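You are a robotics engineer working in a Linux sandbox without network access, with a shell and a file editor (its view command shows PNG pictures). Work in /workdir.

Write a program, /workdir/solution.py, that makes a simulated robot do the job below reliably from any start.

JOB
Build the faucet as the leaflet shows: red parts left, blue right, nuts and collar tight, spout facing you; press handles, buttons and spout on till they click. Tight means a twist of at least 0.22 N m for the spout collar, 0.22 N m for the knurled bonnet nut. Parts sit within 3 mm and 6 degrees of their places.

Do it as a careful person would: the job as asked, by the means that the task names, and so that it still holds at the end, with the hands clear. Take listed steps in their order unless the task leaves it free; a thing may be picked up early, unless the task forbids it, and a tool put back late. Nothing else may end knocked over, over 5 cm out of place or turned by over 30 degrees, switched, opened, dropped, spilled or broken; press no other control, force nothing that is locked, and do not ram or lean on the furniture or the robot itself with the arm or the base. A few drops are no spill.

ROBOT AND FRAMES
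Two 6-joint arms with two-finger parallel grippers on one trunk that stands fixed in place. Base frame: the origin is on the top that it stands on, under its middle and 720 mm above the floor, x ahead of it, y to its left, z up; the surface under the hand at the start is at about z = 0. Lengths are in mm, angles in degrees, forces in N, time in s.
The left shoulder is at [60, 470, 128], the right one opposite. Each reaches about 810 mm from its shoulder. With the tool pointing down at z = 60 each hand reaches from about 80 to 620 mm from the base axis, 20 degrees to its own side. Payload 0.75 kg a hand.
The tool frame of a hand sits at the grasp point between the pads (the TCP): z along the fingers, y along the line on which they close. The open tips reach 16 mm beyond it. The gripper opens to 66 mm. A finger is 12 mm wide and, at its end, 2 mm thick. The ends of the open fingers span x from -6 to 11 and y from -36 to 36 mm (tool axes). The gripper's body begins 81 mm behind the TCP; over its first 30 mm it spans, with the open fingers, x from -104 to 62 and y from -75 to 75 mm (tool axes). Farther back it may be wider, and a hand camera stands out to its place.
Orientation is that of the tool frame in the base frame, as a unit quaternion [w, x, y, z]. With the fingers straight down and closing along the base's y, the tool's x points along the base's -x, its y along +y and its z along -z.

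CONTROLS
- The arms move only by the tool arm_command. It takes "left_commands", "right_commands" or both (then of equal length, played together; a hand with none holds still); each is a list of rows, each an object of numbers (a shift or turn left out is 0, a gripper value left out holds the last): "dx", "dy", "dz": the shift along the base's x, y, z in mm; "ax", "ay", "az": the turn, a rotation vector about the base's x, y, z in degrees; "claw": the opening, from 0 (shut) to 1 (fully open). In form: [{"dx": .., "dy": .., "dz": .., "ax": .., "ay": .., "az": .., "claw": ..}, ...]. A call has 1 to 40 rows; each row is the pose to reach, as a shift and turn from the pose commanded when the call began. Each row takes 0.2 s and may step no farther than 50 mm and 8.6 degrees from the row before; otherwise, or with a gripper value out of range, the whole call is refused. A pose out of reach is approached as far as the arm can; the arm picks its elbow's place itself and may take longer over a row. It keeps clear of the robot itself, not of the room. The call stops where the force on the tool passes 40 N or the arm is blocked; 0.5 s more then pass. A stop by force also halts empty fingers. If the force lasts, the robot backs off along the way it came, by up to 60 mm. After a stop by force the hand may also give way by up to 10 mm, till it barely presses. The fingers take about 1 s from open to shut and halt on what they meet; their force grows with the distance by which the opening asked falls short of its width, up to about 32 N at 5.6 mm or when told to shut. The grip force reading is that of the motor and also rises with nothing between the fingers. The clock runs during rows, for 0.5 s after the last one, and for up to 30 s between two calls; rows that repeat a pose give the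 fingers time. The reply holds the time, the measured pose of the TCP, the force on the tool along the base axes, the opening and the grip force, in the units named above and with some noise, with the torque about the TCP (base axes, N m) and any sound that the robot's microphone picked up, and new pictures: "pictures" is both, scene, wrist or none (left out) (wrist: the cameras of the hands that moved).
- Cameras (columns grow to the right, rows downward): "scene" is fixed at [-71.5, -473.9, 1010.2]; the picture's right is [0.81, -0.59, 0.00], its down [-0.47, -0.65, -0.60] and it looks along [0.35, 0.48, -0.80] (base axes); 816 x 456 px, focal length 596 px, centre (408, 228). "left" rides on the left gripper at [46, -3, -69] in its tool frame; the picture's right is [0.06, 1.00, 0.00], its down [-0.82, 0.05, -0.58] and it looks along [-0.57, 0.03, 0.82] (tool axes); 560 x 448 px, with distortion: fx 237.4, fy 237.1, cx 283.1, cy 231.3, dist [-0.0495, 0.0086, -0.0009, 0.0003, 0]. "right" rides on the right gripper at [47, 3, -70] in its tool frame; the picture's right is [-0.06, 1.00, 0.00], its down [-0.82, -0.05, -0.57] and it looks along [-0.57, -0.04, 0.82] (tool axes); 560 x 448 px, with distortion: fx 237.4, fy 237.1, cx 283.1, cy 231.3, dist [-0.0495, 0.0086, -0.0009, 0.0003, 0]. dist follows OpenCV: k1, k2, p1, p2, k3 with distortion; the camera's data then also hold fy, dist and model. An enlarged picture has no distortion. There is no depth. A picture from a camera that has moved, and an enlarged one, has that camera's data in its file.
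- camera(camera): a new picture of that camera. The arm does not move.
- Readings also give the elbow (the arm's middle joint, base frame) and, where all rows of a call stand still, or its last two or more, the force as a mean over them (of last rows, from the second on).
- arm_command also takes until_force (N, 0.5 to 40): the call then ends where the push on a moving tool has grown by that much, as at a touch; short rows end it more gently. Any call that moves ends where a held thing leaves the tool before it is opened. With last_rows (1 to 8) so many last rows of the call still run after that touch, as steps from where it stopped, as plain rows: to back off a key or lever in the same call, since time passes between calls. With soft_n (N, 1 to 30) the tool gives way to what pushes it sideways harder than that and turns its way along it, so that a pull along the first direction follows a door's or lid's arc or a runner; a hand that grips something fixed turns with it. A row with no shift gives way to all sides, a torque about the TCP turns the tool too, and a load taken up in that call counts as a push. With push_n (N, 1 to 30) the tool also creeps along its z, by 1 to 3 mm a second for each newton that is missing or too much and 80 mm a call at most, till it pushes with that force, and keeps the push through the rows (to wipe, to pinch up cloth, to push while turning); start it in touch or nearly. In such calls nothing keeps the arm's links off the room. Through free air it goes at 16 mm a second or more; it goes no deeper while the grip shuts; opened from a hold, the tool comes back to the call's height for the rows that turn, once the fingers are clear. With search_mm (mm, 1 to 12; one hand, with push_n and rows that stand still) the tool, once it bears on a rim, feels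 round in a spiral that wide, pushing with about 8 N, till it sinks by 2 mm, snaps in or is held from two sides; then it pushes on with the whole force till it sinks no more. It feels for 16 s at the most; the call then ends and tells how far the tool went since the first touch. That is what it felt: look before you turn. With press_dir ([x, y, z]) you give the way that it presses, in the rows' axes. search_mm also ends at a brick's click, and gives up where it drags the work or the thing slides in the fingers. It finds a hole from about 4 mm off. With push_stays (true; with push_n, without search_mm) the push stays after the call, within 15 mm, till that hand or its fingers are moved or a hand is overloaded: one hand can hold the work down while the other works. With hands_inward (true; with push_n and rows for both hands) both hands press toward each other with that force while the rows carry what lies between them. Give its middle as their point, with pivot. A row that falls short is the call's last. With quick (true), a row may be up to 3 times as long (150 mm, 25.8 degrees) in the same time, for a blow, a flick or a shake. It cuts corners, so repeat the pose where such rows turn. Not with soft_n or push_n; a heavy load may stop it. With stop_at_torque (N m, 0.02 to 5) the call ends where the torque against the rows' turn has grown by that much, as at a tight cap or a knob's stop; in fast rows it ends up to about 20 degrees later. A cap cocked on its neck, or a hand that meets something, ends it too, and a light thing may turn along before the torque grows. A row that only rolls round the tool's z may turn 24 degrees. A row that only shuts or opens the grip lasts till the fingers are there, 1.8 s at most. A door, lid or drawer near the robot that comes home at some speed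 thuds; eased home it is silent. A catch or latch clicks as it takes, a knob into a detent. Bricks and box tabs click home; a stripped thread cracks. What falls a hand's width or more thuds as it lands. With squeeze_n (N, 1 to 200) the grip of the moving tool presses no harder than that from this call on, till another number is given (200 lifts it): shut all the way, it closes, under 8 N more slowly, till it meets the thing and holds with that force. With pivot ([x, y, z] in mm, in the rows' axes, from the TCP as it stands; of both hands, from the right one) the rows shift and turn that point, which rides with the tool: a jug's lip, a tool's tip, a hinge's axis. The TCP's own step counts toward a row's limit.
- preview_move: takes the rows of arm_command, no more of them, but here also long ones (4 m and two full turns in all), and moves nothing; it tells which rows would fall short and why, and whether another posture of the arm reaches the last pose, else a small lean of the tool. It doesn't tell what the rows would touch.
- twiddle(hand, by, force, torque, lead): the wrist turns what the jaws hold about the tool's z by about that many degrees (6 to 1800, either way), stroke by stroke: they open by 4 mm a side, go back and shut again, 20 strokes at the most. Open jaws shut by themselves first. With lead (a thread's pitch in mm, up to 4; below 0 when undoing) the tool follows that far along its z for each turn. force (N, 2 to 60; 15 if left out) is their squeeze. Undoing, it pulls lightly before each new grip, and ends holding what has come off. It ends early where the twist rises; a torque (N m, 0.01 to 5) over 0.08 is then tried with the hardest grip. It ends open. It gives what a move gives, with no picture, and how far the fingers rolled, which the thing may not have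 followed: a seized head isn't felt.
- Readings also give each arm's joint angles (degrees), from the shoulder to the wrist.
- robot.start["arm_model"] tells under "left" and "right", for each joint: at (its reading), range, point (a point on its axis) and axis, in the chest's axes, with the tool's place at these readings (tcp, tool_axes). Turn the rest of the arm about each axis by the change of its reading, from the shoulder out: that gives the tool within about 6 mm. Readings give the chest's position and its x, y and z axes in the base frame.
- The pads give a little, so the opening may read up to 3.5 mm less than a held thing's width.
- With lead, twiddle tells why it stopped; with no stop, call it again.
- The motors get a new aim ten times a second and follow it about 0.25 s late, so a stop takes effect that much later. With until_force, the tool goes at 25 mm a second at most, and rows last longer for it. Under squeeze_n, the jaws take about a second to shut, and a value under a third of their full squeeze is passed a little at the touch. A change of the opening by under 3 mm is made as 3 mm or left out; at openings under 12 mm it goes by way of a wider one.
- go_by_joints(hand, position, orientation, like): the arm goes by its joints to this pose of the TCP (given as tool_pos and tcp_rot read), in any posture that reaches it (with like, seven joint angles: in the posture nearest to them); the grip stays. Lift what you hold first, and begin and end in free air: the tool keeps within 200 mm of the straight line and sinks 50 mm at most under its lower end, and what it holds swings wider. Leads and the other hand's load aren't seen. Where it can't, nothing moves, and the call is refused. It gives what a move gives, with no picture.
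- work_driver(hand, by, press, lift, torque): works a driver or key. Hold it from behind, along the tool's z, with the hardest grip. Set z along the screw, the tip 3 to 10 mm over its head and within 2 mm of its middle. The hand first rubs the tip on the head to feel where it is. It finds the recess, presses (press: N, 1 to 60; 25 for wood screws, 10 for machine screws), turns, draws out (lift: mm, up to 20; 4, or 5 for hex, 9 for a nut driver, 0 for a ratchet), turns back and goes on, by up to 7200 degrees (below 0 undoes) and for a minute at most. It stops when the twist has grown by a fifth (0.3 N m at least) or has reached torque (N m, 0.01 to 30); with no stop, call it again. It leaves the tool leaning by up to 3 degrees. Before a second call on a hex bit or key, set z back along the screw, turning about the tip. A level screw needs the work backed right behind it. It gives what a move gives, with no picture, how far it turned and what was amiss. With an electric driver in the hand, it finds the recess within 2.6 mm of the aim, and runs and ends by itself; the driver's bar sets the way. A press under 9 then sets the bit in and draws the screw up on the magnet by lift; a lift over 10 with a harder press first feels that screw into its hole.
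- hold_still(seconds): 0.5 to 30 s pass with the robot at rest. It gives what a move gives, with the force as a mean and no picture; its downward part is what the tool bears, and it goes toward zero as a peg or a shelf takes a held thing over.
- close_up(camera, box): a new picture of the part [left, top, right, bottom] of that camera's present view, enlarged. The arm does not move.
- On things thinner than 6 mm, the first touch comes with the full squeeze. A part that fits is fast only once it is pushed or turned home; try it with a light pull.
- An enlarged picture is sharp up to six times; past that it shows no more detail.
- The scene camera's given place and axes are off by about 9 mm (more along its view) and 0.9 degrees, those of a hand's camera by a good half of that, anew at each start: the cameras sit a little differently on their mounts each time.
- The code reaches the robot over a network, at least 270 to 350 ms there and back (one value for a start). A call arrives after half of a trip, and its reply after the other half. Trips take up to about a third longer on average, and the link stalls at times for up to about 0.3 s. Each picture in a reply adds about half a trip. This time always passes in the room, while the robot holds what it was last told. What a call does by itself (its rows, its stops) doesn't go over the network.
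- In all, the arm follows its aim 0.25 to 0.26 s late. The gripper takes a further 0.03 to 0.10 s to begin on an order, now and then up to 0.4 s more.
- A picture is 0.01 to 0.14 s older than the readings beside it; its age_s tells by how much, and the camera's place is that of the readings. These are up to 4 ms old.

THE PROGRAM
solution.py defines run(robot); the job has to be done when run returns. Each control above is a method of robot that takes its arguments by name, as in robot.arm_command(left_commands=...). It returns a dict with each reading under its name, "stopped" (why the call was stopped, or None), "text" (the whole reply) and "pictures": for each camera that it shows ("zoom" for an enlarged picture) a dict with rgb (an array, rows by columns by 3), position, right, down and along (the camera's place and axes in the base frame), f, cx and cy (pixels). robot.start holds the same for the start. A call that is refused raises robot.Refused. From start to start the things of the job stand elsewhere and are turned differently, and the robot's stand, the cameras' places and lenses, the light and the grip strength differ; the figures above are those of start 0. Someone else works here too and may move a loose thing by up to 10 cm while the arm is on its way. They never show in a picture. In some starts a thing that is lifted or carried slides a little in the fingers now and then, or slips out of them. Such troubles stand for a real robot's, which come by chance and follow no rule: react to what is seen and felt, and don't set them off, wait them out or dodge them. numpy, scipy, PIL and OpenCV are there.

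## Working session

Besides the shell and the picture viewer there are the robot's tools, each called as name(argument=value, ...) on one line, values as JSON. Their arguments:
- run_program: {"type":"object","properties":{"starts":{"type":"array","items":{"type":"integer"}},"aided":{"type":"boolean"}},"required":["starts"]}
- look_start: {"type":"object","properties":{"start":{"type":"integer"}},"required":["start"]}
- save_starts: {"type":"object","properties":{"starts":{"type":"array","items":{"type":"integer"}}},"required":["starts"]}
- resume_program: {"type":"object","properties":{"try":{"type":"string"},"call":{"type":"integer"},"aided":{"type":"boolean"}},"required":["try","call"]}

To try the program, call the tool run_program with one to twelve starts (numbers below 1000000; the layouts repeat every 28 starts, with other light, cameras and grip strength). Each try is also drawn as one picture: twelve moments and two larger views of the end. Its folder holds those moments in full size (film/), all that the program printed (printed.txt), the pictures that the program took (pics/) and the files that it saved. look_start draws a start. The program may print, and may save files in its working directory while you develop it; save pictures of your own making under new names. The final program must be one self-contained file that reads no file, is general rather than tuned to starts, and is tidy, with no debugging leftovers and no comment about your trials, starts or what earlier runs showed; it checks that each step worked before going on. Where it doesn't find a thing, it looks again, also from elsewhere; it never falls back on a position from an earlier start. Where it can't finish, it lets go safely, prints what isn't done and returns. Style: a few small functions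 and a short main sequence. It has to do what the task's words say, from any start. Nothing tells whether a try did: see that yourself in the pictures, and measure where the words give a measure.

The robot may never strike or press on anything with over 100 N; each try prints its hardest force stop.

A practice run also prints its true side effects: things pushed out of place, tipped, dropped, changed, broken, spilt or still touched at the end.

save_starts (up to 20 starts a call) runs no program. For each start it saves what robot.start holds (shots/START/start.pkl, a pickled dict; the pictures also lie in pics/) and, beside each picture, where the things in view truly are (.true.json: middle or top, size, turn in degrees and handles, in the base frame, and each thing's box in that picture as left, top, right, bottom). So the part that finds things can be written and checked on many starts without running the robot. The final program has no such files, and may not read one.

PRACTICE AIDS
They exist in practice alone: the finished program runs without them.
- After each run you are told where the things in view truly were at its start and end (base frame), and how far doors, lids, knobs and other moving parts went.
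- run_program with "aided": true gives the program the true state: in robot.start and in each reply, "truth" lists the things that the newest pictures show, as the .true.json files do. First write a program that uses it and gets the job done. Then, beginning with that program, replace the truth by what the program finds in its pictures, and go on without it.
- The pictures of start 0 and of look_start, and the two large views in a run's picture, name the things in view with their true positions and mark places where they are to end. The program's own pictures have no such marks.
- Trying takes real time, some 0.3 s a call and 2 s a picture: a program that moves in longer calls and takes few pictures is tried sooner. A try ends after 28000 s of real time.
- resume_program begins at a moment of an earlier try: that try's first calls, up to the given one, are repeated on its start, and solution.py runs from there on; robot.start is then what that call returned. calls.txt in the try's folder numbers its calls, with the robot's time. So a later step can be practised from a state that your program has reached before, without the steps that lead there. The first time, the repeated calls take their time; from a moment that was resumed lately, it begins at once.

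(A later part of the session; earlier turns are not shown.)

```bash
cd /workdir; cat dev/src/d_arm.py dev/src/e_world.py
```

```text
# ---------------------------------------------------------------- the arms

DOWN = about('y', 180)
UPPER_ARM, FOREARM, WRIST = np.array([60.0, 0, 300]), 300, 200
LOWEST, HIGHEST = np.array([-170, -98, 35, -165, 8, -168]), np.array([170, 66, 172, 165, 121, 168])
PALM, BERTH = (0, 0, -60), 144      # the robot keeps this point of the hand so far from the shoulder
FULL_OPENING, TIP, HARDEST = 66, 16, 200
FINGER_OUTLINE = np.array([(-2, -0.5, 17), (10, -0.5, 17), (10, 2, 17), (12.5, 14, -4), (15, 23, -21), (18, 37, -32),
                           (16, 42, -40), (9, 42, -48), (-8, 58, -61), (-28, 58, -66), (-28, 5, -66)])
FINGER = np.vstack([grid(np.linspace(-2 - 26 * t, 10 + 18 * t, 3 + int(4 * t)),
                         np.linspace(0, 3 + 30 * min(1.5 * t, 1), 2 + int(3 * t)), [TIP - 80 * t])
                    for t in np.linspace(0, 1, 11)])
HAND = np.vstack([box((-36, -76, -112), (32, 76, -80), 14), box((-105, -26, -142), (-30, 26, -98), 14),
                  box((40, -12, -95), (66, 12, -58), 12), box((-32, -32, -230), (32, 32, -112), 22)])
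ELBOW = grid((-30, 80), (-35, 35), (240, 325))
# How far off the readings may be: joint zeros, droop under gravity, camera mount, shoulder place.
ERROR_SPREAD = np.r_[1, 1, 1, 2.5, 2.5, 2.5, 0.01, 0.3, 0.3, 0.3, 0.3, 0.01, 6, 6, 6, 0.5, 0.5, 0.5, 1.5, 1.5, 1]


def forward(joints):
    """The tool's pose from the shoulder."""
    forearm = about('z', joints[0]) @ about('y', joints[1] + joints[2])
    tool = forearm @ about('z', joints[3]) @ about('y', joints[4]) @ about('z', joints[5])
    tool[:3, 3] = elbow(joints) + FOREARM * forearm[:3, 2] + WRIST * tool[:3, 2]
    return tool


def elbow(joints):
    return carry(about('z', joints[0]) @ about('y', joints[1]), UPPER_ARM)


def backward(tool):
    """The joint angles, elbow up, for a pose from the shoulder."""
    wrist = tool[:3, 3] - WRIST * tool[:3, 2]
    span, upper = norm(wrist), norm(UPPER_ARM)
    lean, up, down = np.degrees(np.arccos(np.clip(
        [wrist[2] / span, (upper ** 2 + span ** 2 - FOREARM ** 2) / (2 * upper * span),
         (FOREARM ** 2 + span ** 2 - upper ** 2) / (2 * FOREARM * span)], -1, 1)))
    shoulder = lean - up - heading(UPPER_ARM[::-2])
    rest = about('y', -lean - down) @ about('z', -heading(wrist)) @ tool
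    return np.array([heading(wrist), shoulder, lean + down - shoulder, heading(rest[:2, 2]), tilt(rest),
                     heading(rest[2, :2] * (-1, 1))])


def droop(joints):
    q = np.radians(joints)
    pitch = q[1] + q[2]
    return np.sin([0, q[1], pitch, q[3], pitch + q[4], 0])


def play(joints):
    """How far each joint trails its command by friction, which at the shoulder grows with the reach."""
    return np.array([0.08, 0.15 + norm(forward(joints)[:2, 3]) / 680, 0.42, 0.15, 0.15, 0.12])


def sag(joints):
    """How far each joint's command lies above where the arm's weight leaves it."""
    return np.array([0, -norm(forward(joints)[:2, 3]) / 430, -0.3, 0, -0.15, 0])


def finger_edges(opening):
    strokes = (((11.6, 13.5, -4), (10.7, 1.6, 9.3), 14), ((8.4, 0, TIP), (0.5, 0, TIP), 6),
               ((-2.55, 0.27, 13), (-17.5, 4.3, -30), 20))
    rows = []
    for (start, end, count), side in itertools.product(strokes, (1, -1)):
        ends = (np.array([start, end]) + (0, opening / 2, 0)) * (1, side, 1)
        rows.append(line(*ends[::side], -LIGHT, count, facing=0))
    return np.vstack(rows)


class Link:
    """The robot's controls, keeping the newest readings."""

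    def __init__(self, robot):
        self.robot, self.readings = robot, robot.start

    def __call__(self, control, **arguments):
        try:
            reply = getattr(self.robot, control)(**arguments)
        except self.robot.Refused as refusal:
            raise Trouble(f'{control} was refused: {refusal}') from None
        if 'left_tool_pos' in reply:
            self.readings = reply
        return reply


class Arm:
    """One arm with its camera. Poses are true ones, as far as the calibration in `error` knows."""

    def __init__(self, link, side):
        self.link, self.side, self.sign = link, side, 1 if side == 'left' else -1
        self.shoulder = np.add(link.readings['arm_model'][side]['point'][1], link.readings['chest position'])
        self.error = np.zeros(len(ERROR_SPREAD))
        self.sightings, self.tried = [], []
        self.slack = np.zeros(6)
        self.load = self.hold = self.grip = self.origin = self.free_level = None
        self.lens = {key: link.readings['pictures'][side][key] for key in ('f', 'cx', 'cy')}

    def reading(self, name):
        return np.array(self.link.readings[f'{self.side}_{name}'])

    def joints(self):
        """The joint angles as read, sharpened by the finer reading of the tool's place."""
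        angles = np.delete(self.reading('joint angles'), 2)
        angles[[0, 3, 5]] *= -self.sign
        tool = forward(angles)
        tool[:3, 3] = self.reading('tool_pos') - self.shoulder
        return angles + wrap(backward(tool) - angles)

    def tool(self, joints=None, error=None):
        joints = self.joints() if joints is None else joints
        error = self.error if error is None else error
        return pose(self.shoulder + error[18:]) @ forward(joints + error[:6] + error[6:12] * droop(joints))

    def mount(self, error=None):
        error = self.error if error is None else error
        usual = pose((47, -3 * self.sign, -70), (-1.05 * self.sign, -35.1, -3.35 * self.sign))
        return moved(usual @ about('z', 90), error[12:18])

    def joints_for(self, tool):
        joints = backward(pose(-self.shoulder - self.error[18:]) @ tool)
        return joints - self.error[:6] - self.error[6:12] * droop(joints)

    def reaches(self, tool):
        joints = self.joints_for(tool)
        return (joints > LOWEST).all() and (joints < HIGHEST).all() and norm(carry(forward(joints), PALM)) > BERTH

    def load_pose(self):
        return self.tool() @ self.hold

    def opening(self):
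        return float(self.reading('grip_width'))

    def feels(self, grip):
        """Whether the shut fingers have something between them that is as wide as the grip expects."""
        return abs(self.opening() - grip.width) < 4.5 and self.reading('grasp_force') > 8

    def body(self, tool, opening):
        """Points on the fingers, the hand, the forearm and the elbow."""
        finger, joints = FINGER + (0, opening / 2, 0), self.joints_for(tool)
        upper = pose(self.shoulder) @ about('z', joints[0]) @ about('y', joints[1])
        forearm = np.linspace(carry(upper, UPPER_ARM), carry(tool, (0, 0, -WRIST)), 12)[2:] - (0, 0, 35)
        return np.vstack([carry(tool, np.vstack([finger, finger * (1, -1, 1), HAND])), forearm, carry(upper, ELBOW)])

    def send(self, steps, opening=None, **options):
        rows = [dict(zip(('dx', 'dy', 'dz', 'ax', 'ay', 'az'), map(float, step))) for step in steps]
        if opening is not None:
            for row in rows:
                row['claw'] = min(opening / FULL_OPENING, 1.0)
        reply = self.link('arm_command', **{f'{self.side}_commands': rows}, **options)
        if self.load and 'snap' in str(reply.get('heard')):
            self.load.clicked = True
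        return reply

    def steer(self, stops, opening=None, **options):
        """Goes through joint angles, a row each, leading every joint by the play that its friction makes."""
        start, slack, lag = self.joints(), self.slack, play(stops[-1])
        aims = [start + sag(start) + slack]
        for before, joints in zip([start, *stops], stops):
            way = np.sign(joints - before)
            slack = np.where(abs(joints - before) > 0.04, way * np.maximum(lag, way * slack), slack)
            aim = joints + sag(joints) + slack
            aims.extend(np.linspace(aims[-1], aim, strides(forward(aim), forward(aims[-1]), 47, 8.2) + 1)[1:])
        reply = self.send([difference(forward(aim), forward(aims[0])) for aim in aims[1:]], opening, **options)
        wound = np.clip(slack + stops[-1] - self.joints(), -lag - 0.6, lag + 0.6)
        idle = np.minimum(abs(self.joints() - start), abs(stops[-1] - start)) < 0.12
        self.slack = np.where(idle, wound, np.clip(slack, -lag, lag)) * (not reply['stopped'])
        return reply

    def roll(self, angle, rest=0, **options):
        """Turns the wrist alone, and rests for some rows."""
        angles = np.r_[np.linspace(0, angle, int(abs(angle) / 8) + 2)[1:], [angle] * rest]
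        return self.steer(self.joints() + np.outer(angles, np.eye(6)[5]), **options)

    def slide(self, goal, pace=10, **options):
        """Goes straight to the goal."""
        start, end = forward(self.joints()), forward(self.joints_for(goal))
        shares = np.linspace(0, 1, strides(end, start, pace, 5) + 1)[1:]
        return self.steer([backward(moved(start, share * difference(end, start))) for share in shares], **options)

    def follow(self, route, pace, opening=None):
        """Goes through a list of joint angles."""
        stops = [self.joints()]
        for goal in route:
            for count in itertools.count(1):
                leg = np.linspace(stops[-1], goal, count + 1)
                tools = [forward(joints) for joints in leg]
                if all(strides(b, a, pace, 6.2) == 1 for a, b in zip(tools, tools[1:])):
                    break
            stops.extend(leg[1:] if abs(goal - leg[0]).max() > 0.01 else [])
        for first in range(1, len(stops), 26):
            reply = self.steer(stops[first:first + 26], opening)
            if reply['stopped']:
                raise Trouble(f'the {self.side} arm was stopped: {reply["stopped"]}')

    def settle(self, start, goal, tolerance=1.3):
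        """Comes to the goal from about the start in equal steps of every joint, so that none of them sticks."""
        joints = self.joints_for(goal)
        lead = self.joints_for(start) - joints
        lead[[0, 3, 5]] = np.where(lead[[0, 3, 5]] < -0.3, -1, 1) * (1.3, 2.0, 1.8)
        for _ in range(3):
            for rest in (1, 0.5, 0):
                self.follow([joints + rest * lead], 20 if rest == 1 else 4)
            if norm((inv(goal) @ self.tool())[:2, 3]) < tolerance:
                break

    def set_opening(self, opening, **options):
        return self.send([np.zeros(6)], opening, **options)

    def view(self, picture, masked=True, joints=None):
        tool = self.tool(joints)
        view = View(picture, tool @ self.mount())
        for side in (1, -1) if masked else ():
            view.cover(carry(tool, (FINGER_OUTLINE + (0, self.opening() / 2, 0)) * (1, side, 1)))
        view.free[-20:] &= 'dist' not in picture
        return view

    def picture(self):
        return self.send([np.zeros(6)], pictures='wrist')['pictures'][self.side]

    def zoom(self, points, margin=14):
        """An enlarged view of the place where some points are."""
        local = carry(inv(self.tool() @ self.mount()), points)
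        pixels = local[:, :2] / np.maximum(local[:, 2:], 3) * self.lens['f'] + (self.lens['cx'], self.lens['cy'])
        half = np.clip((np.ptp(pixels, axis=0) / 2 + margin).dot(np.diag([1, 1.25])).max(), 48, 270) * np.array([1, 0.8])
        middle = np.clip((pixels.min(0) + pixels.max(0)) / 2, half, (560, 448) - half)
        part = [int(v) for v in np.r_[middle - half, middle + half]]
        return self.view(self.link('close_up', camera=self.side, box=part)['pictures']['zoom'])


# ---------------------------------------------------------------- the workplace and ways through it

POST = np.vstack([tube(62, 0, 50), tube(52, 50, 110)] + [tube(32, z, z + 40) - (0.25 * (z - 110), 0, 0) for z in range(110, 600, 40)])
ARM_BASE = np.vstack([tube(102, 0, 20), tube(58, 20, 80), tube(48, 80, 170)])
WALL = grid(np.arange(-100, 760, 12), [0], np.arange(0, 620, 12))
FENCE = grid([745], np.arange(-1000, 900, 12), np.arange(0, 620, 12))
UNKNOWN = grid(np.arange(120, 760, 12), np.arange(-800, 760, 12), [0])


class World:
    """The arms, the slab's pose and the things that have been found."""

    def __init__(self, robot):
        link = Link(robot)
        self.arms = [Arm(link, 'left'), Arm(link, 'right')]
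        self.slab = None
        self.things, self.pictures = [], []
        self.wall = -585        # the table is known to be free this far to the right
        self.ceiling = 268      # the height of what may stand on it unseen
        self.lost_at = None

    def missing(self, wanted=KIT):
        kinds = [thing.kind for thing in self.things]
        return [kind for kind in dict.fromkeys(wanted) if kinds.count(kind) < max(KIT.count(kind), 1)]

    def add(self, thing):
        """Keeps a find, unless it is known already or surer ones make up the kit. The block comes with the spout."""
        twins = [twin for twin in self.things if twin.kind is thing.kind and not twin.fitted]
        if all(norm(twin.pose[:2, 3] - thing.pose[:2, 3]) > 45 for twin in twins):
            surplus = not self.missing([thing.kind])
            self.things += [thing] + [Thing(SPOUT, thing.pose @ SOCKET)] * (thing.kind is BLOCK and not surplus)
            if surplus:
                self.things.remove(thing if thing.kind is BLOCK else min(twins + [thing], key=lambda twin: twin.share))

    def forget(self, thing):
        if not thing.fitted and not thing.clicked:
            self.lost_at = thing.pose[:3, 3]
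            self.things = [other for other in self.things if other is not thing]

    def fixtures(self, slab=SLAB_CLOUD):
        clouds = [POST] + [ARM_BASE + arm.shoulder * (1, 1, 0) for arm in self.arms]
        return clouds if self.slab is None else clouds + [carry(self.slab, slab)]

    def obstacles(self, without=()):
        clouds = [FENCE, WALL + (0, self.wall, 0), *self.fixtures()]
        clouds += [thing.cloud() for thing in self.things if thing not in without]
        return cKDTree(np.vstack(clouds + [UNKNOWN + (0, 0, self.ceiling)] * bool(self.ceiling)))


def clearance(obstacles, points, most=40):
    return min(obstacles.query(points, distance_upper_bound=most)[0].min(), most)


def overhead(arm, tool, height):
    """Joint angles that lift the tool to a height, drawn toward the shoulder as far as it has to be."""
    tool = raised(tool, max(height - tool[2, 3], 0))
    inward = (arm.shoulder - tool[:3, 3]) * (1, 1, 0)
    options = np.array([arm.joints_for(pose(share * inward) @ tool) for share in np.arange(0, 0.6, 0.02)])
    allowed = np.clip(options, LOWEST, HIGHEST)
    return allowed[np.argmin(norm(options - allowed, axis=1) + 0.1 * np.arange(len(options)))]


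def fly(world, arm, goal, opening=None):
    """Takes the hand to a pose over the lowest way that is clear."""
    obstacles, start = world.obstacles([arm.load]), arm.tool()
    load = carry(arm.hold, arm.load.kind.cloud) if arm.load else np.zeros((0, 3))

    def room(tool):
        points = np.vstack([arm.body(tool, max(arm.opening(), opening or 0)), carry(tool, load)])
        return min(clearance(obstacles, points), points[:, 2].min())

    ends, choices = np.array([room(start), room(goal)]), []
    for height in (0, 130, 180, 240, 300, 350, 400, 460)[int(norm(difference(goal, start)[:2]) > 60):]:
        route = [arm.joints(), overhead(arm, start, height), overhead(arm, goal, height), arm.joints_for(goal)]
        tools = [arm.tool(joints) for a, b in zip(route, route[1:])
                 for joints in np.linspace(a, b, int(abs(b - a).max() / 3) + 2)]
        away = np.array([[norm(tool[:3, 3] - end[:3, 3]) for end in (start, goal)] for tool in tools])
        needed = np.minimum((ends + away / 4).min(1), 30)
        choices.append((min(room(tool) - need for tool, need in zip(tools, needed)), route))
        if choices[-1][0] > -4:
            break
    arm.follow(max(choices, key=lambda choice: choice[0])[1][1:], 28 if arm.load else 32, opening)
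    if norm(arm.tool()[:3, 3] - goal[:3, 3]) > 14:
        arm.slide(goal)


def park(world, arm):
    home = pose(arm.shoulder * (1, 1, 0) + (280, -20 * arm.sign, 350)) @ DOWN
    fly(world, arm, home)


def travel(world, arm, goal, opening=None):
    for other in world.arms:
        if other is not arm and other.sign * other.tool()[1, 3] < 380:
            park(world, other)
    fly(world, arm, goal, opening)


def viewpoint(world, arm, target, distance, out=0, aside=0, roll=0):
    """A free pose from which the camera has the target above the fingers, near the leans asked for."""
    bearing, obstacles = about('z', heading(target - arm.shoulder)), world.obstacles()
    sight = arm.mount()[:3, 3], np.array([-0.17, 0, 0.985])
    changes = grid(np.arange(-20, 71, 10), (0, -15, 15), (0, -30, 30, -60, 60, -90, 90), (1, 1.2, 1.45, 1.75, 2.1, 2.5))
    for more, side, turn, scale in changes[np.argsort(abs(changes - (0, 0, 0, 1)) @ (1, 1, 0.3, 70))]:
        tool = bearing @ about('y', -out - more + 10) @ about('x', aside + side) @ DOWN @ about('z', roll + turn)
        tool[:3, 3] = target - carry(tool, sight[0] + sight[1] * distance * scale)
        if arm.reaches(tool) and tool[2, 3] > world.ceiling + 32:
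            points = arm.body(tool, FULL_OPENING)
            if clearance(obstacles, points) > 28 and points[:, 2].min() > 30:
                return tool
    raise Trouble(f'no place to look from at {np.round(target)}')
```

```bash
cd /workdir; cat dev/src/f_calib.py dev/src/g_find.py dev/src/h_plan.py
```

```text
# ---------------------------------------------------------------- calibration

def note_sighting(arm, view, fit, joints, floor):
    """Keeps the pose in the camera of the slab, or of the fingers if no joint angles are given."""
    spread = inv(fit.weight + 1e-3 * np.eye(6)) + np.diag(np.square(floor))
    arm.sightings.append((joints, inv(view.eye) @ fit.pose, np.linalg.cholesky(inv(spread)).T))


def calibrate(world):
    """Fits both arms' errors and the slab's place to all sightings."""
    def misses(values):
        slab = pose((*values[:2], SLAB_HEIGHT), (0, 0, values[2]))
        result = [(values[:3] - (290, 0, 0)) / (50, 500, 5)]
        for arm, error in zip(world.arms, values[3:].reshape(2, -1)):
            result.append(error / ERROR_SPREAD)
            for joints, seen, weight in arm.sightings:
                found = arm.mount(error) @ seen
                if joints is not None:
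                    found = inv(slab) @ arm.tool(joints, error) @ found
                result.append(weight @ difference(found, pose()))
        return np.concatenate(result)

    start = np.r_[(290, 0) if world.slab is None else world.slab[:2, 3], 0, world.arms[0].error, world.arms[1].error]
    values = least_squares(misses, start, loss='soft_l1', f_scale=2, x_scale='jac', max_nfev=8).x
    world.slab = pose((*values[:2], SLAB_HEIGHT), (0, 0, values[2]))
    for arm, error in zip(world.arms, values[3:].reshape(2, -1)):
        arm.error = error


def sight_fingers(arm, picture):
    view, rows = arm.view(picture, masked=False), finger_edges(arm.opening())
    guess = seek(view, lambda eye: rows, arm.tool(), (6, 6, 8, 0, 0, 0))
    fit = Fit(view, lambda eye: rows, guess, (6, 6, 6, 0.4, 0.4, 0.4))
    if fit.share > 0.5:
        note_sighting(arm, view, fit, None, (0.5, 0.3, 0.5, 0.5, 0.5, 0.5))
        arm.error[12:15] = (inv(fit.pose) @ view.eye)[:3, 3] - arm.mount(0 * arm.error)[:3, 3]
    return fit.share > 0.5


def sight_slab(world, arm, picture):
    view = arm.view(picture)
    known = sum(joints is not None for joints, _, _ in arm.sightings)
    guess = world.slab if known else spot_slab(view)
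    scale = 1 if known < 3 else 0.3
    guess = seek(view, slab_edges, guess, np.array([12, 12, 12, 3, 3, 2.5]) * scale, rounds=7)
    fit = Fit(view, slab_edges, guess, (20, 20, 20, 5, 5, 5))
    good = fit.share > 0.42 and fit.count > 70
    if good:
        note_sighting(arm, view, fit, arm.joints(), (0.2, 0.2, 0.2, 0.04, 0.04, 0.04))
        calibrate(world)
    return good


def study_slab(world, arm, looks):
    """Takes sightings of the slab: each look is a place along it, a distance, two leans and a roll."""
    for along, distance, out, aside, roll in looks:
        target = np.array([290, 60 * arm.sign - 60 + along, SLAB_HEIGHT]) if world.slab is None \
            else carry(world.slab, (-10, along * arm.sign, 0))
        travel(world, arm, viewpoint(world, arm, target, distance, out, aside * arm.sign, roll * arm.sign))
        picture = arm.picture()
        if sum(joints is None for joints, _, _ in arm.sightings) < 2:
            sight_fingers(arm, picture)
        sight_slab(world, arm, picture)
        world.pictures.append((arm, arm.joints(), picture))


HIGH_LOOKS = ((0, 370, 10, 0, -45), (0, 370, 10, -15, 40), (30, 370, 20, 15, -110), (0, 370, 25, 0, 110))
LOW_LOOKS = ((50, 200, 10, 0, -40), (0, 220, 10, 20, 60), (0, 200, 20, -20, -130), (-50, 200, 10, 0, 10),
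             (50, 220, -10, 0, 130))


# ---------------------------------------------------------------- finding things

PLACES = grid(range(0, 561, 40), range(-800, 701, 40), [15])


def table_pixels(view, wall):
    """The pixels that look down on the working part of the table."""
    places = view.cast(grid(range(448), range(560))[:, ::-1], 15).reshape(448, 560, 3)
    steep = norm(places - view.eye[:3, 3], axis=2) < 1.75 * view.eye[2, 3]
    return steep & (view.free > 0) & ((places > (-80, wall, 0)) & (places < (650, 770, 99))).all(2)


def colours(view):
    """Which pixels are pale, red, blue, grey or brass, judged against the wood of the table round them."""
    red, green, blue = np.log(cv2.GaussianBlur(view.rgb, (0, 0), 0.7) + 8).transpose(2, 0, 1)
    shades = np.dstack([red - blue, 0.58 * red - green + 0.42 * blue, green])
    wood = (abs(red - blue - 0.6) < 0.35) & table_pixels(view, -1000)
    shades -= np.median(shades[wood], axis=0) if wood.any() else (0.55, 0, 4.5)
    wood = (wood & (abs(shades) < (0.22, 0.06, 0.7)).all(2)).astype(np.float32)
    shades -= cv2.blur(shades * wood[..., None], (171, 171)) / (cv2.blur(wood, (171, 171))[..., None] + 0.05)
    warm, pink, light = shades.transpose(2, 0, 1)
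    return {'pale': (light > 0.3) & (warm > -0.42), 'blue': warm < -1.0,
            'red': (pink > 0.18) & (warm > -0.1) & (light + pink + 0.42 * warm > -0.95),
            'grey': (abs(warm + 0.6) < 0.32) & (abs(pink) < 0.1),
            'brass': ((pink < -0.08) | (light > 0.4)) & (warm > -0.3)}


def colour_maps(view, x, y, height):
    """The colours of a view as seen from straight above, on a grid at a height."""
    pixels = view.project(grid(x, y, [height])).reshape(len(x), len(y), 2)
    return {name: sample((mask * view.free).astype(np.float32), pixels) for name, mask in colours(view).items()}


def spot_slab(view):
    x, y = np.arange(150, 430, 4.0), np.arange(-560, 400, 4.0)
    flat = colour_maps(view, x, y, SLAB_HEIGHT)
    score = cv2.blur(flat['grey'], (85, 30))
    for name, side in (('red', SIDE), ('blue', -SIDE)):
        label = cv2.dilate(cv2.blur(flat[name], (8, 3)), np.ones((5, 7)))
        score = score + np.roll(cv2.GaussianBlur(label, (0, 0), 2), (11, -side // 4), (0, 1))
    row, column = np.unravel_index(score.argmax(), score.shape)
    return pose((x[row], y[column], SLAB_HEIGHT))


def spot_spout(view):
    """The pose of a lying spout that best follows a narrow grey band."""
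    x, y, finds = np.arange(-60, 700, 4.0), np.arange(-900, 800, 4.0), []
    grey = colour_maps(view, x, y, 14)['grey']
    band = cv2.GaussianBlur(grey, (0, 0), 1.5) - cv2.GaussianBlur(grey, (0, 0), 5)
    for bearing, lean in grid(range(0, 360, 8), (90, -90)):
        frame = SPOUT.resting((0, 0, 0), bearing, lean)
        cells = np.round(carry(frame, np.r_[grid([0], [0], (34, 48, 62)), spout_axis(14)])[:, :2] / -4).astype(int)
        score = sum(np.roll(band, cell, (0, 1)) for cell in cells)
        row, column = np.unravel_index(score.argmax(), score.shape)
        finds.append((score.max(), pose((x[row], y[column], 0)) @ frame))
    return max(finds, key=lambda find: find[0])[1]


def free_width(world, view):
    """How far to the right the table is seen to go on."""
    y = np.arange(world.wall, -1100, -10)
    pixels = view.project(grid(range(150, 700, 10), y, [0])).reshape(-1, len(y), 2)
    seen = sample(view.free, pixels)
    wood = seen * sample(1 - colours(view)['grey'].astype(np.uint8), pixels)
    return y[max(np.argmin(np.r_[wood.sum(0) > np.maximum(0.6 * seen.sum(0), 12), False]) - 1, 0)]


def in_sight(eye, view):
    """Which places on the table a camera with the picture frame of a view would show well from a pose."""
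    local = carry(inv(eye), PLACES)
    pixels = local[:, :2] / np.maximum(local[:, 2:], 3) * view.focus + view.centre
    roomy = cv2.erode(view.free, np.ones((41, 41)), borderValue=0)
    return (sample(roomy, pixels[None])[0] > 0) & (norm(local, axis=1) < 1.45 * eye[2, 3])


def patches(mask, frame):
    """The pixels of each patch in a mask, and whether it lies wholly within a frame."""
    count, labels = cv2.connectedComponents(cv2.dilate(mask.astype(np.uint8), np.ones((5, 5))))
    inner = cv2.erode(frame.astype(np.uint8), np.ones((7, 7)), borderValue=0) > 0
    pieces = sorted((mask & (labels == label) for label in range(1, count)), key=np.sum, reverse=True)
    return [(np.argwhere(piece)[:, ::-1], inner[piece].all()) for piece in pieces if piece.sum() > 15]


def grounded(world, eye, kind, frame):
    """A pose moved along the line of sight to where the thing would rest on something."""
    tops = [thing.cloud() for thing in world.things if thing.kind in (PLATE, BLOCK)]
    tops = np.vstack(tops + [carry(world.slab, box((-60, -170, -1), (60, 170, 0)))])
    foot = np.r_[kind.middle(frame)[:2], carry(frame, kind.cloud)[:, 2].min()]
    options = foot + np.outer(np.arange(64) - foot[2], foot - eye) / (foot - eye)[2]
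    gaps = [place[2] - tops[norm(tops[:, :2] - place[:2], axis=1) < 5.7, 2].max(initial=0) for place in options]
    return pose(options[np.argmin(8 * np.abs(gaps) + abs(options[:, 2] - foot[2]))] - foot) @ frame


def guesses(view, kind, pixels):
    """Upright poses of a thing that would suit a patch of pixels."""
    centre, sides, angle = cv2.minAreaRect(view.cast(pixels, kind.mark)[:, :2].astype(np.float32))
    length, width = np.ptp(kind.cloud[:, :2], axis=0)
    if length < 100:
        return [pose((*centre, 0))] if 0.5 * length < max(sides) < length + 30 and min(sides) > 0.3 * width else []
    return [pose((*centre, 0), (0, 0, angle + 90 * quarter)) @ pose((end * (length - sides[quarter % 2]) / 2, 0, 0))
            for quarter in range(4) for end in (1, -1)
            if 90 < sides[quarter % 2] < length + 50 and -12 < sides[1 - quarter % 2] - width < 40]


def toppled(view, kind, upright):
    """The other poses in which a thing would show at the same place in a view."""
    pixel = view.project(carry(upright, [(0, 0, kind.mark)]))
    for lean in kind.rests[1:]:
        for bearing in range(0, 360, 60 if lean < 180 else 360):
            frame = kind.resting(upright[:3, 3], bearing, lean)
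            mark = carry(frame, (0, 0, min(kind.mark + 6, kind.height / 2)))
            yield pose(view.cast(pixel, mark[2])[0] - mark) @ frame


def identify(view, tries, doubt):
    """The thing that suits a view best, or None. Some kinds are tried at given poses. If the share of their
    edges that is seen leaves doubt, they are tried toppled there too, and at last leaning."""
    fits = [(kind, fit_resting(view, kind, guess, 7, 3)) for kind, guess in tries]
    if max(fit.share for _, fit in fits) < doubt:
        fits += [(kind, fit_resting(view, kind, frame, 7, 3)) for kind, guess in tries for frame in toppled(view, kind, guess)]
    if max(fit.share for _, fit in fits) < min(doubt, 0.45):
        fits += [(kind, fit_thing(view, kind, fit.pose, (4, 4, 4, 16, 16, 16), pose((0, 0, kind.height / 2))))
                 for kind, fit in sorted(fits, key=lambda find: -find[1].score)[:10] if kind.waists]
    finds = []
    for kind, fit in fits:
        trust = np.interp(fit.share, (0.6, 0.68), (0.82, 1.3)) if tilt(fit.pose) > 6 else 1
        if fit.share * trust > 0.36:
            finds.append((fit.score * trust, Thing(kind, fit.pose, fit.share * trust)))
    return max(finds, key=lambda find: find[0], default=(0, None))[1]


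def scan(world, arm, wanted):
    """Adds the things in a new picture to the world, and returns the places that need no other look."""
    view = arm.view(arm.picture())
    world.wall = free_width(world, view)
    table, done = table_pixels(view, world.wall + 15), in_sight(view.eye, view)
    for colour, mask in colours(view).items():
        flat, slab = ((PLATE, BLOCK), TRIMMINGS) if colour in ('red', 'blue') else ((), SLAB_CLOUD)
        hidden = view.shadow(world.fixtures(slab) + [thing.cloud() for thing in world.things if thing.kind not in flat])
        for pixels, whole in patches(mask & table & ~hidden, table):
            tries = [(kind, guess) for kind in dict.fromkeys(KIT) if kind.colour == colour
                     for guess in guesses(view, kind, pixels)]
            doubtful = [thing.kind for thing in world.things if thing.share < 0.55 and not thing.fitted]
            if any(kind in world.missing(wanted) + doubtful for kind, _ in tries):
                cloud = np.vstack([carry(guess, kind.cloud) for kind, guess in tries])
                found = whole and identify(arm.zoom(cloud), tries, 0 if BLOCK in world.missing() else 0.47)
                if found:
                    found.pose = grounded(world, view.eye[:3, 3], found.kind, found.pose)
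                    world.add(found)
                else:
                    done &= cKDTree(view.cast(pixels, 15)).query(PLACES)[0] > 50
    if SPOUT in world.missing(wanted):
        guess = spot_spout(view)
        fit = fit_resting(arm.zoom(carry(guess, SPOUT.cloud), 25), SPOUT, guess, 12)
        if fit.share > 0.4:
            world.add(Thing(SPOUT, fit.pose))
    return done & (sample(hidden.astype(np.uint8), view.project(PLACES)[None])[0] == 0)


def lookouts(world):
    """Poses of either hand high over the table, each with the places that it would show."""
    found = []
    for arm in world.arms:
        view = arm.view(arm.link.robot.start['pictures'][arm.side])
        for bearing, reach, lean, roll in grid(range(-120, 121, 20), (180, 280, 380, 460), (-20, 0, 20), range(-140, 141, 70)):
            tool = pose(arm.shoulder * (1, 1, 0), (0, 0, bearing)) @ pose((reach, 0, 290), (0, lean, 0)) @ DOWN @ about('z', roll)
            if arm.reaches(tool) and arm.sign * tool[1, 3] > -80:
                found.append((arm, tool, in_sight(tool @ arm.mount(), view)))
    return found


def search(world, wanted, near=None, looks=16):
    """Looks over the table till nothing wanted is missing, always from where most new places are seen."""
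    world.ceiling = 0
    options, interest = lookouts(world), 1.0 * (world.obstacles().query(PLACES)[0] > 15)
    if near is not None:
        interest *= 0.03 + np.exp(-(norm(PLACES[:, :2] - near[:2], axis=1) / 130) ** 2)
    for _ in range(looks):
        if not world.missing(wanted):
            break
        world.ceiling = 235 if BLOCK in world.missing() else 110
        obstacles, hands = world.obstacles(), {arm: arm.tool() for arm in world.arms}
        options.sort(key=lambda option: interest @ (option[2] & (PLACES[:, 1] > world.wall))
                     / (3 + norm(difference(option[1], hands[option[0]]) / (400, 400, 400, 150, 150, 150))))
        while clearance(obstacles, options[-1][0].body(options[-1][1], FULL_OPENING)) < 30:
            options.pop()
        arm, tool, expected = options.pop()
        travel(world, arm, tool, FULL_OPENING)
        interest = interest * np.where(scan(world, arm, wanted), 0.02, np.where(expected, 0.4, 1))
    world.ceiling = 0


def survey(world):
    """Calibrates the arms from high up and finds the tall things, then does so from near by and finds all."""
    for looks, wanted in ((HIGH_LOOKS, [BLOCK]), (LOW_LOOKS, KIT)):
        for arm in world.arms[::-1]:
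            study_slab(world, arm, looks)
        fits = []
        for arm, joints, picture in world.pictures:
            view = arm.view(picture, joints=joints)
            world.wall = free_width(world, view)
            fits.append(locate(view, leaflet_edges, pose((490, world.slab[1, 3], 0)), (35, 50, 0, 0, 0, 3)))
        world.things = [Thing(LEAFLET, max(fits, key=lambda fit: fit.count).pose)]
        search(world, wanted, world.slab[:3, 3] - (0, 280, 0) if looks is HIGH_LOOKS else None)


# ---------------------------------------------------------------- planning grips

LIFT = 28       # how high a load is over a place when it moves sideways
RASH = 70       # the cost from which a move would hit something


@dataclass(eq=False)
class Grip:
    """The poses of tool and pads in a thing's frame, and how far the hand backs off to be clear of the thing."""
    tool: np.ndarray
    pads: np.ndarray
    depth: float
    width: float
    opening: float
    cost: float


@dataclass
class Move:
    cost: float
    arm: Arm = None
    grip: Grip = None
    source: np.ndarray = None
    goal: np.ndarray = None


def backed(tool, distance):
    return tool @ pose((0, 0, -distance))


def grip_on(kind, spin, lean, height, width, aside=0, spare=25, cost=0, shift=None):
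    """A grip at a height on a thing. The shift leads from the middle of the contact to the TCP."""
    pads = pose((0, aside, height), (0, 0, spin))
    tool = pads @ about('y', lean) @ DOWN @ pose(shift or (-kind.offset, 0, -8))
    depth = 45 if kind is SPOUT and lean else max(kind.height - height, 0) + 12
    return Grip(tool, pads, depth, width, min(width + spare, FULL_OPENING), cost)


def spout_grips(upright):
    """Grips from the side on the spout's riser that keep the hand off its bend."""
    bend, spins = cKDTree(SPOUT.cloud), range(60, 301, 15)
    for lean, spin, along, narrow in (grid((-30, -40, -52, -64), spins, [0], [0]) if upright else
                                      grid((-40, -52, -64, -78, -90, -110, 80, 90, 110), spins, (0, -22, 16), (0, 1))):
        cost = (lean / 20) ** 2 if upright else abs(along + 4) / 2.5 + 3 * narrow
        grip = grip_on(SPOUT, spin, lean, 112 + along, SPOUT.grip[1], 0, 25 - 12 * narrow, cost)
        finger = FINGER + (0, 21, 0)
        if all(clearance(bend, carry(backed(grip.tool, back), np.vstack([finger, finger * (1, -1, 1), HAND]))) > 9
               for back in (0, 20, 45)):
            yield grip


@functools.cache
def grips(kind, upright=True):
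    """The ways to hold a thing, the best first. The plate can also be taken by the web beside its middle hole."""
    if kind.waists and not upright:
        found = [grip_on(kind, kind.roll, sign * lean, height, width, 0, 25 - 12 * narrow,
                         min(abs(lean - 90), 180 - lean) / 15 + 2 * rank + 3 * narrow, (-4, 0, -13))
                 for rank, (height, width, leans) in enumerate(kind.waists)
                 for sign, lean, narrow in grid((1, -1), leans, (0, 1))]
    else:
        found = [grip_on(kind, spin, lean, *kind.grip, cost=abs(lean / 6) ** 1.5)
                 for spin, lean in grid(kind.spins, [0] if kind is SPOUT else (0, 12, -12, 24, -24, 34, -34))]
    if kind is SPOUT:
        found += spout_grips(upright)
    if kind is PLATE:
        found += [grip_on(kind, spin, lean, 11, 11.7, aside, 16, 3 - lean / 4)
                  for spin, lean, aside in grid((0, 180), (0, -12), (21.5, -21.5))]
    return sorted(found, key=lambda grip: grip.cost)


def awkwardness(arm, obstacles, tool, opening):
    """A cost for a pose of the hand. It is high near obstacles, near the arm's own foot, which the robot gives a
    wide berth, near poses already tried for this step, and with the wrist twisted."""
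    points, joints = arm.body(tool, opening), arm.joints_for(tool)
    gaps = np.minimum(obstacles.query(points, distance_upper_bound=45)[0], points[:, 2] + 6)
    gaps[2 * len(FINGER):] -= 9
    berth = norm(points - np.r_[arm.shoulder[:2], 20], axis=1).min()
    return ((3 * np.exp(-gaps / 2) + 0.01 * np.exp(-gaps / 12)).sum() + np.exp((128 - berth) / 5)
            + sum(3 for other in arm.tried if norm(difference(tool, other)) < 20)
            + abs(joints[3]) / 100 + (joints[5] / 200) ** 2)


class Site:
    """A place where a thing is taken up or put down, with the height that it needs over that."""

    def __init__(self, obstacles, kind, frame, lift):
        self.obstacles, self.kind, self.frame, self.lift = obstacles, kind, frame, lift

    @functools.cache
    def handiest(self, arm, grip):
        """The least cost of a grip among the turns that the thing allows, and its frame turned so."""
        best, turns = (np.inf, self.frame), [self.frame @ about('z', angle) for angle in range(0, 360, self.kind.period)]
        for turned in sorted(turns, key=lambda turned: abs(turned[2] @ grip.tool[:, 1])):
            tool = turned @ grip.tool
            tools, slant = (tool, backed(tool, grip.depth + 25), raised(tool, self.lift)), (7 * tool[2, 1]) ** 2
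            if slant < min(best[0], 19) and tool[2, 2] < -0.3 and all(map(arm.reaches, tools)):
                stretch = (55 / min(arm.joints_for(tool)[2] for tool in tools)) ** 6
                cost = slant + stretch + sum(awkwardness(arm, self.obstacles, tool, grip.opening) for tool in tools[:2])
                best = min(best, (cost + self.hidden(arm, tools[1]), turned), key=lambda option: option[0])
        return best

    def hidden(self, arm, tool):
        """A cost for whatever lies between the camera and a toppled thing."""
        if not self.kind.rest(self.frame):
            return 0
        sight = np.linspace(self.kind.middle(self.frame), (tool @ arm.mount())[:3, 3], 40)[4:]
        return 20 * np.exp(-clearance(self.obstacles, sight) / 5)


def best_move(world, source, goals, most=RASH):
    """The cheapest move from a site to any of some others. One on the spot must not wind the wrist past its end."""
    best = Move(most)
    for grip, arm, goal in itertools.product(grips(source.kind, not source.kind.rest(source.frame)), world.arms, goals):
        if grip.cost < best.cost and grip.cost + source.handiest(arm, grip)[0] < best.cost:
            (first, start), (second, end) = source.handiest(arm, grip), goal.handiest(arm, grip)
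            wound = abs(arm.joints_for(end @ grip.tool) - arm.joints_for(start @ grip.tool)).max()
            if wound < 170 or norm(end[:3, 3] - start[:3, 3]) > 1:
                best = min(best, Move(grip.cost + first + second, arm, grip, start, end), key=lambda move: move.cost)
    return best


def free_spots(obstacles, thing, lean):
    """Roomy sites on the table between the arms and near a thing. In its hole it can only be turned."""
    kind, spots, chosen = thing.kind, [], []
    if thing.in_hole():
        return [Site(obstacles, kind, swivelled(thing.pose, angle), 0) for angle in (60, -60, 90, -90, 120, -120)]
    bearings = range(0, 360, 45) if 0 < lean < 180 else range(0, kind.period, 15)
    for x, y, bearing in grid(range(120, 480, 20), range(-500, 501, 20), bearings):
        frame = kind.resting((x, y, 0), bearing, np.copysign(lean, thing.pose[2, 1]))
        room = clearance(obstacles, carry(frame, kind.cloud[::4]), 110 if kind.rest(thing.pose) else 45)
        if room > 12:
            spots.append((frame, room - np.hypot(x - 60, 470 + abs(y)) / 5, room - norm(frame[:3, 3] - thing.pose[:3, 3]) / 5))
    for merit, count in ((1, 5), (2, 7)) if not kind.rest(thing.pose) else ((1, 10), (2, 24)):
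        for frame, *_ in sorted(spots, key=lambda spot: -spot[merit]):
            if len(chosen) < count and all(norm(difference(frame, other)) > 50 for other in chosen):
                chosen.append(frame)
    return [Site(obstacles, kind, frame, LIFT) for frame in chosen]


def plan(world, thing, place, lift):
    """The next move of a thing, and whether that is to its place. Else it goes to a spot where it can be gripped
    better, or where it is set down a quarter turn nearer to upright. A lying spout may go on facing any way."""
    obstacles, kind = world.obstacles([thing]), thing.kind
    source, lean = Site(obstacles, kind, thing.pose, LIFT + kind.sunk), kind.rest(thing.pose)
    final, swivels = kind is SPOUT or not lean, range(0, 360, 30) if lean else [0]
    goals = [Site(obstacles, kind, swivelled(place, angle), lift) for angle in swivels] if final \
        else free_spots(obstacles, thing, max(lean - 90, 0))
    best = direct = best_move(world, source, goals)
    detour = 1 if thing.in_hole() else 6
    for spot in free_spots(obstacles, thing, lean) if direct.cost > detour + 3 else ():
        later = detour + best_move(world, spot, goals, best.cost).cost
        move = best_move(world, source, [spot], best.cost - later)
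        if move.arm:
            best, move.cost = move, move.cost + later
    if best.arm is None:
        raise Lost(thing, 'cannot be gripped where it seems to be')
    return best, best is direct and final
```

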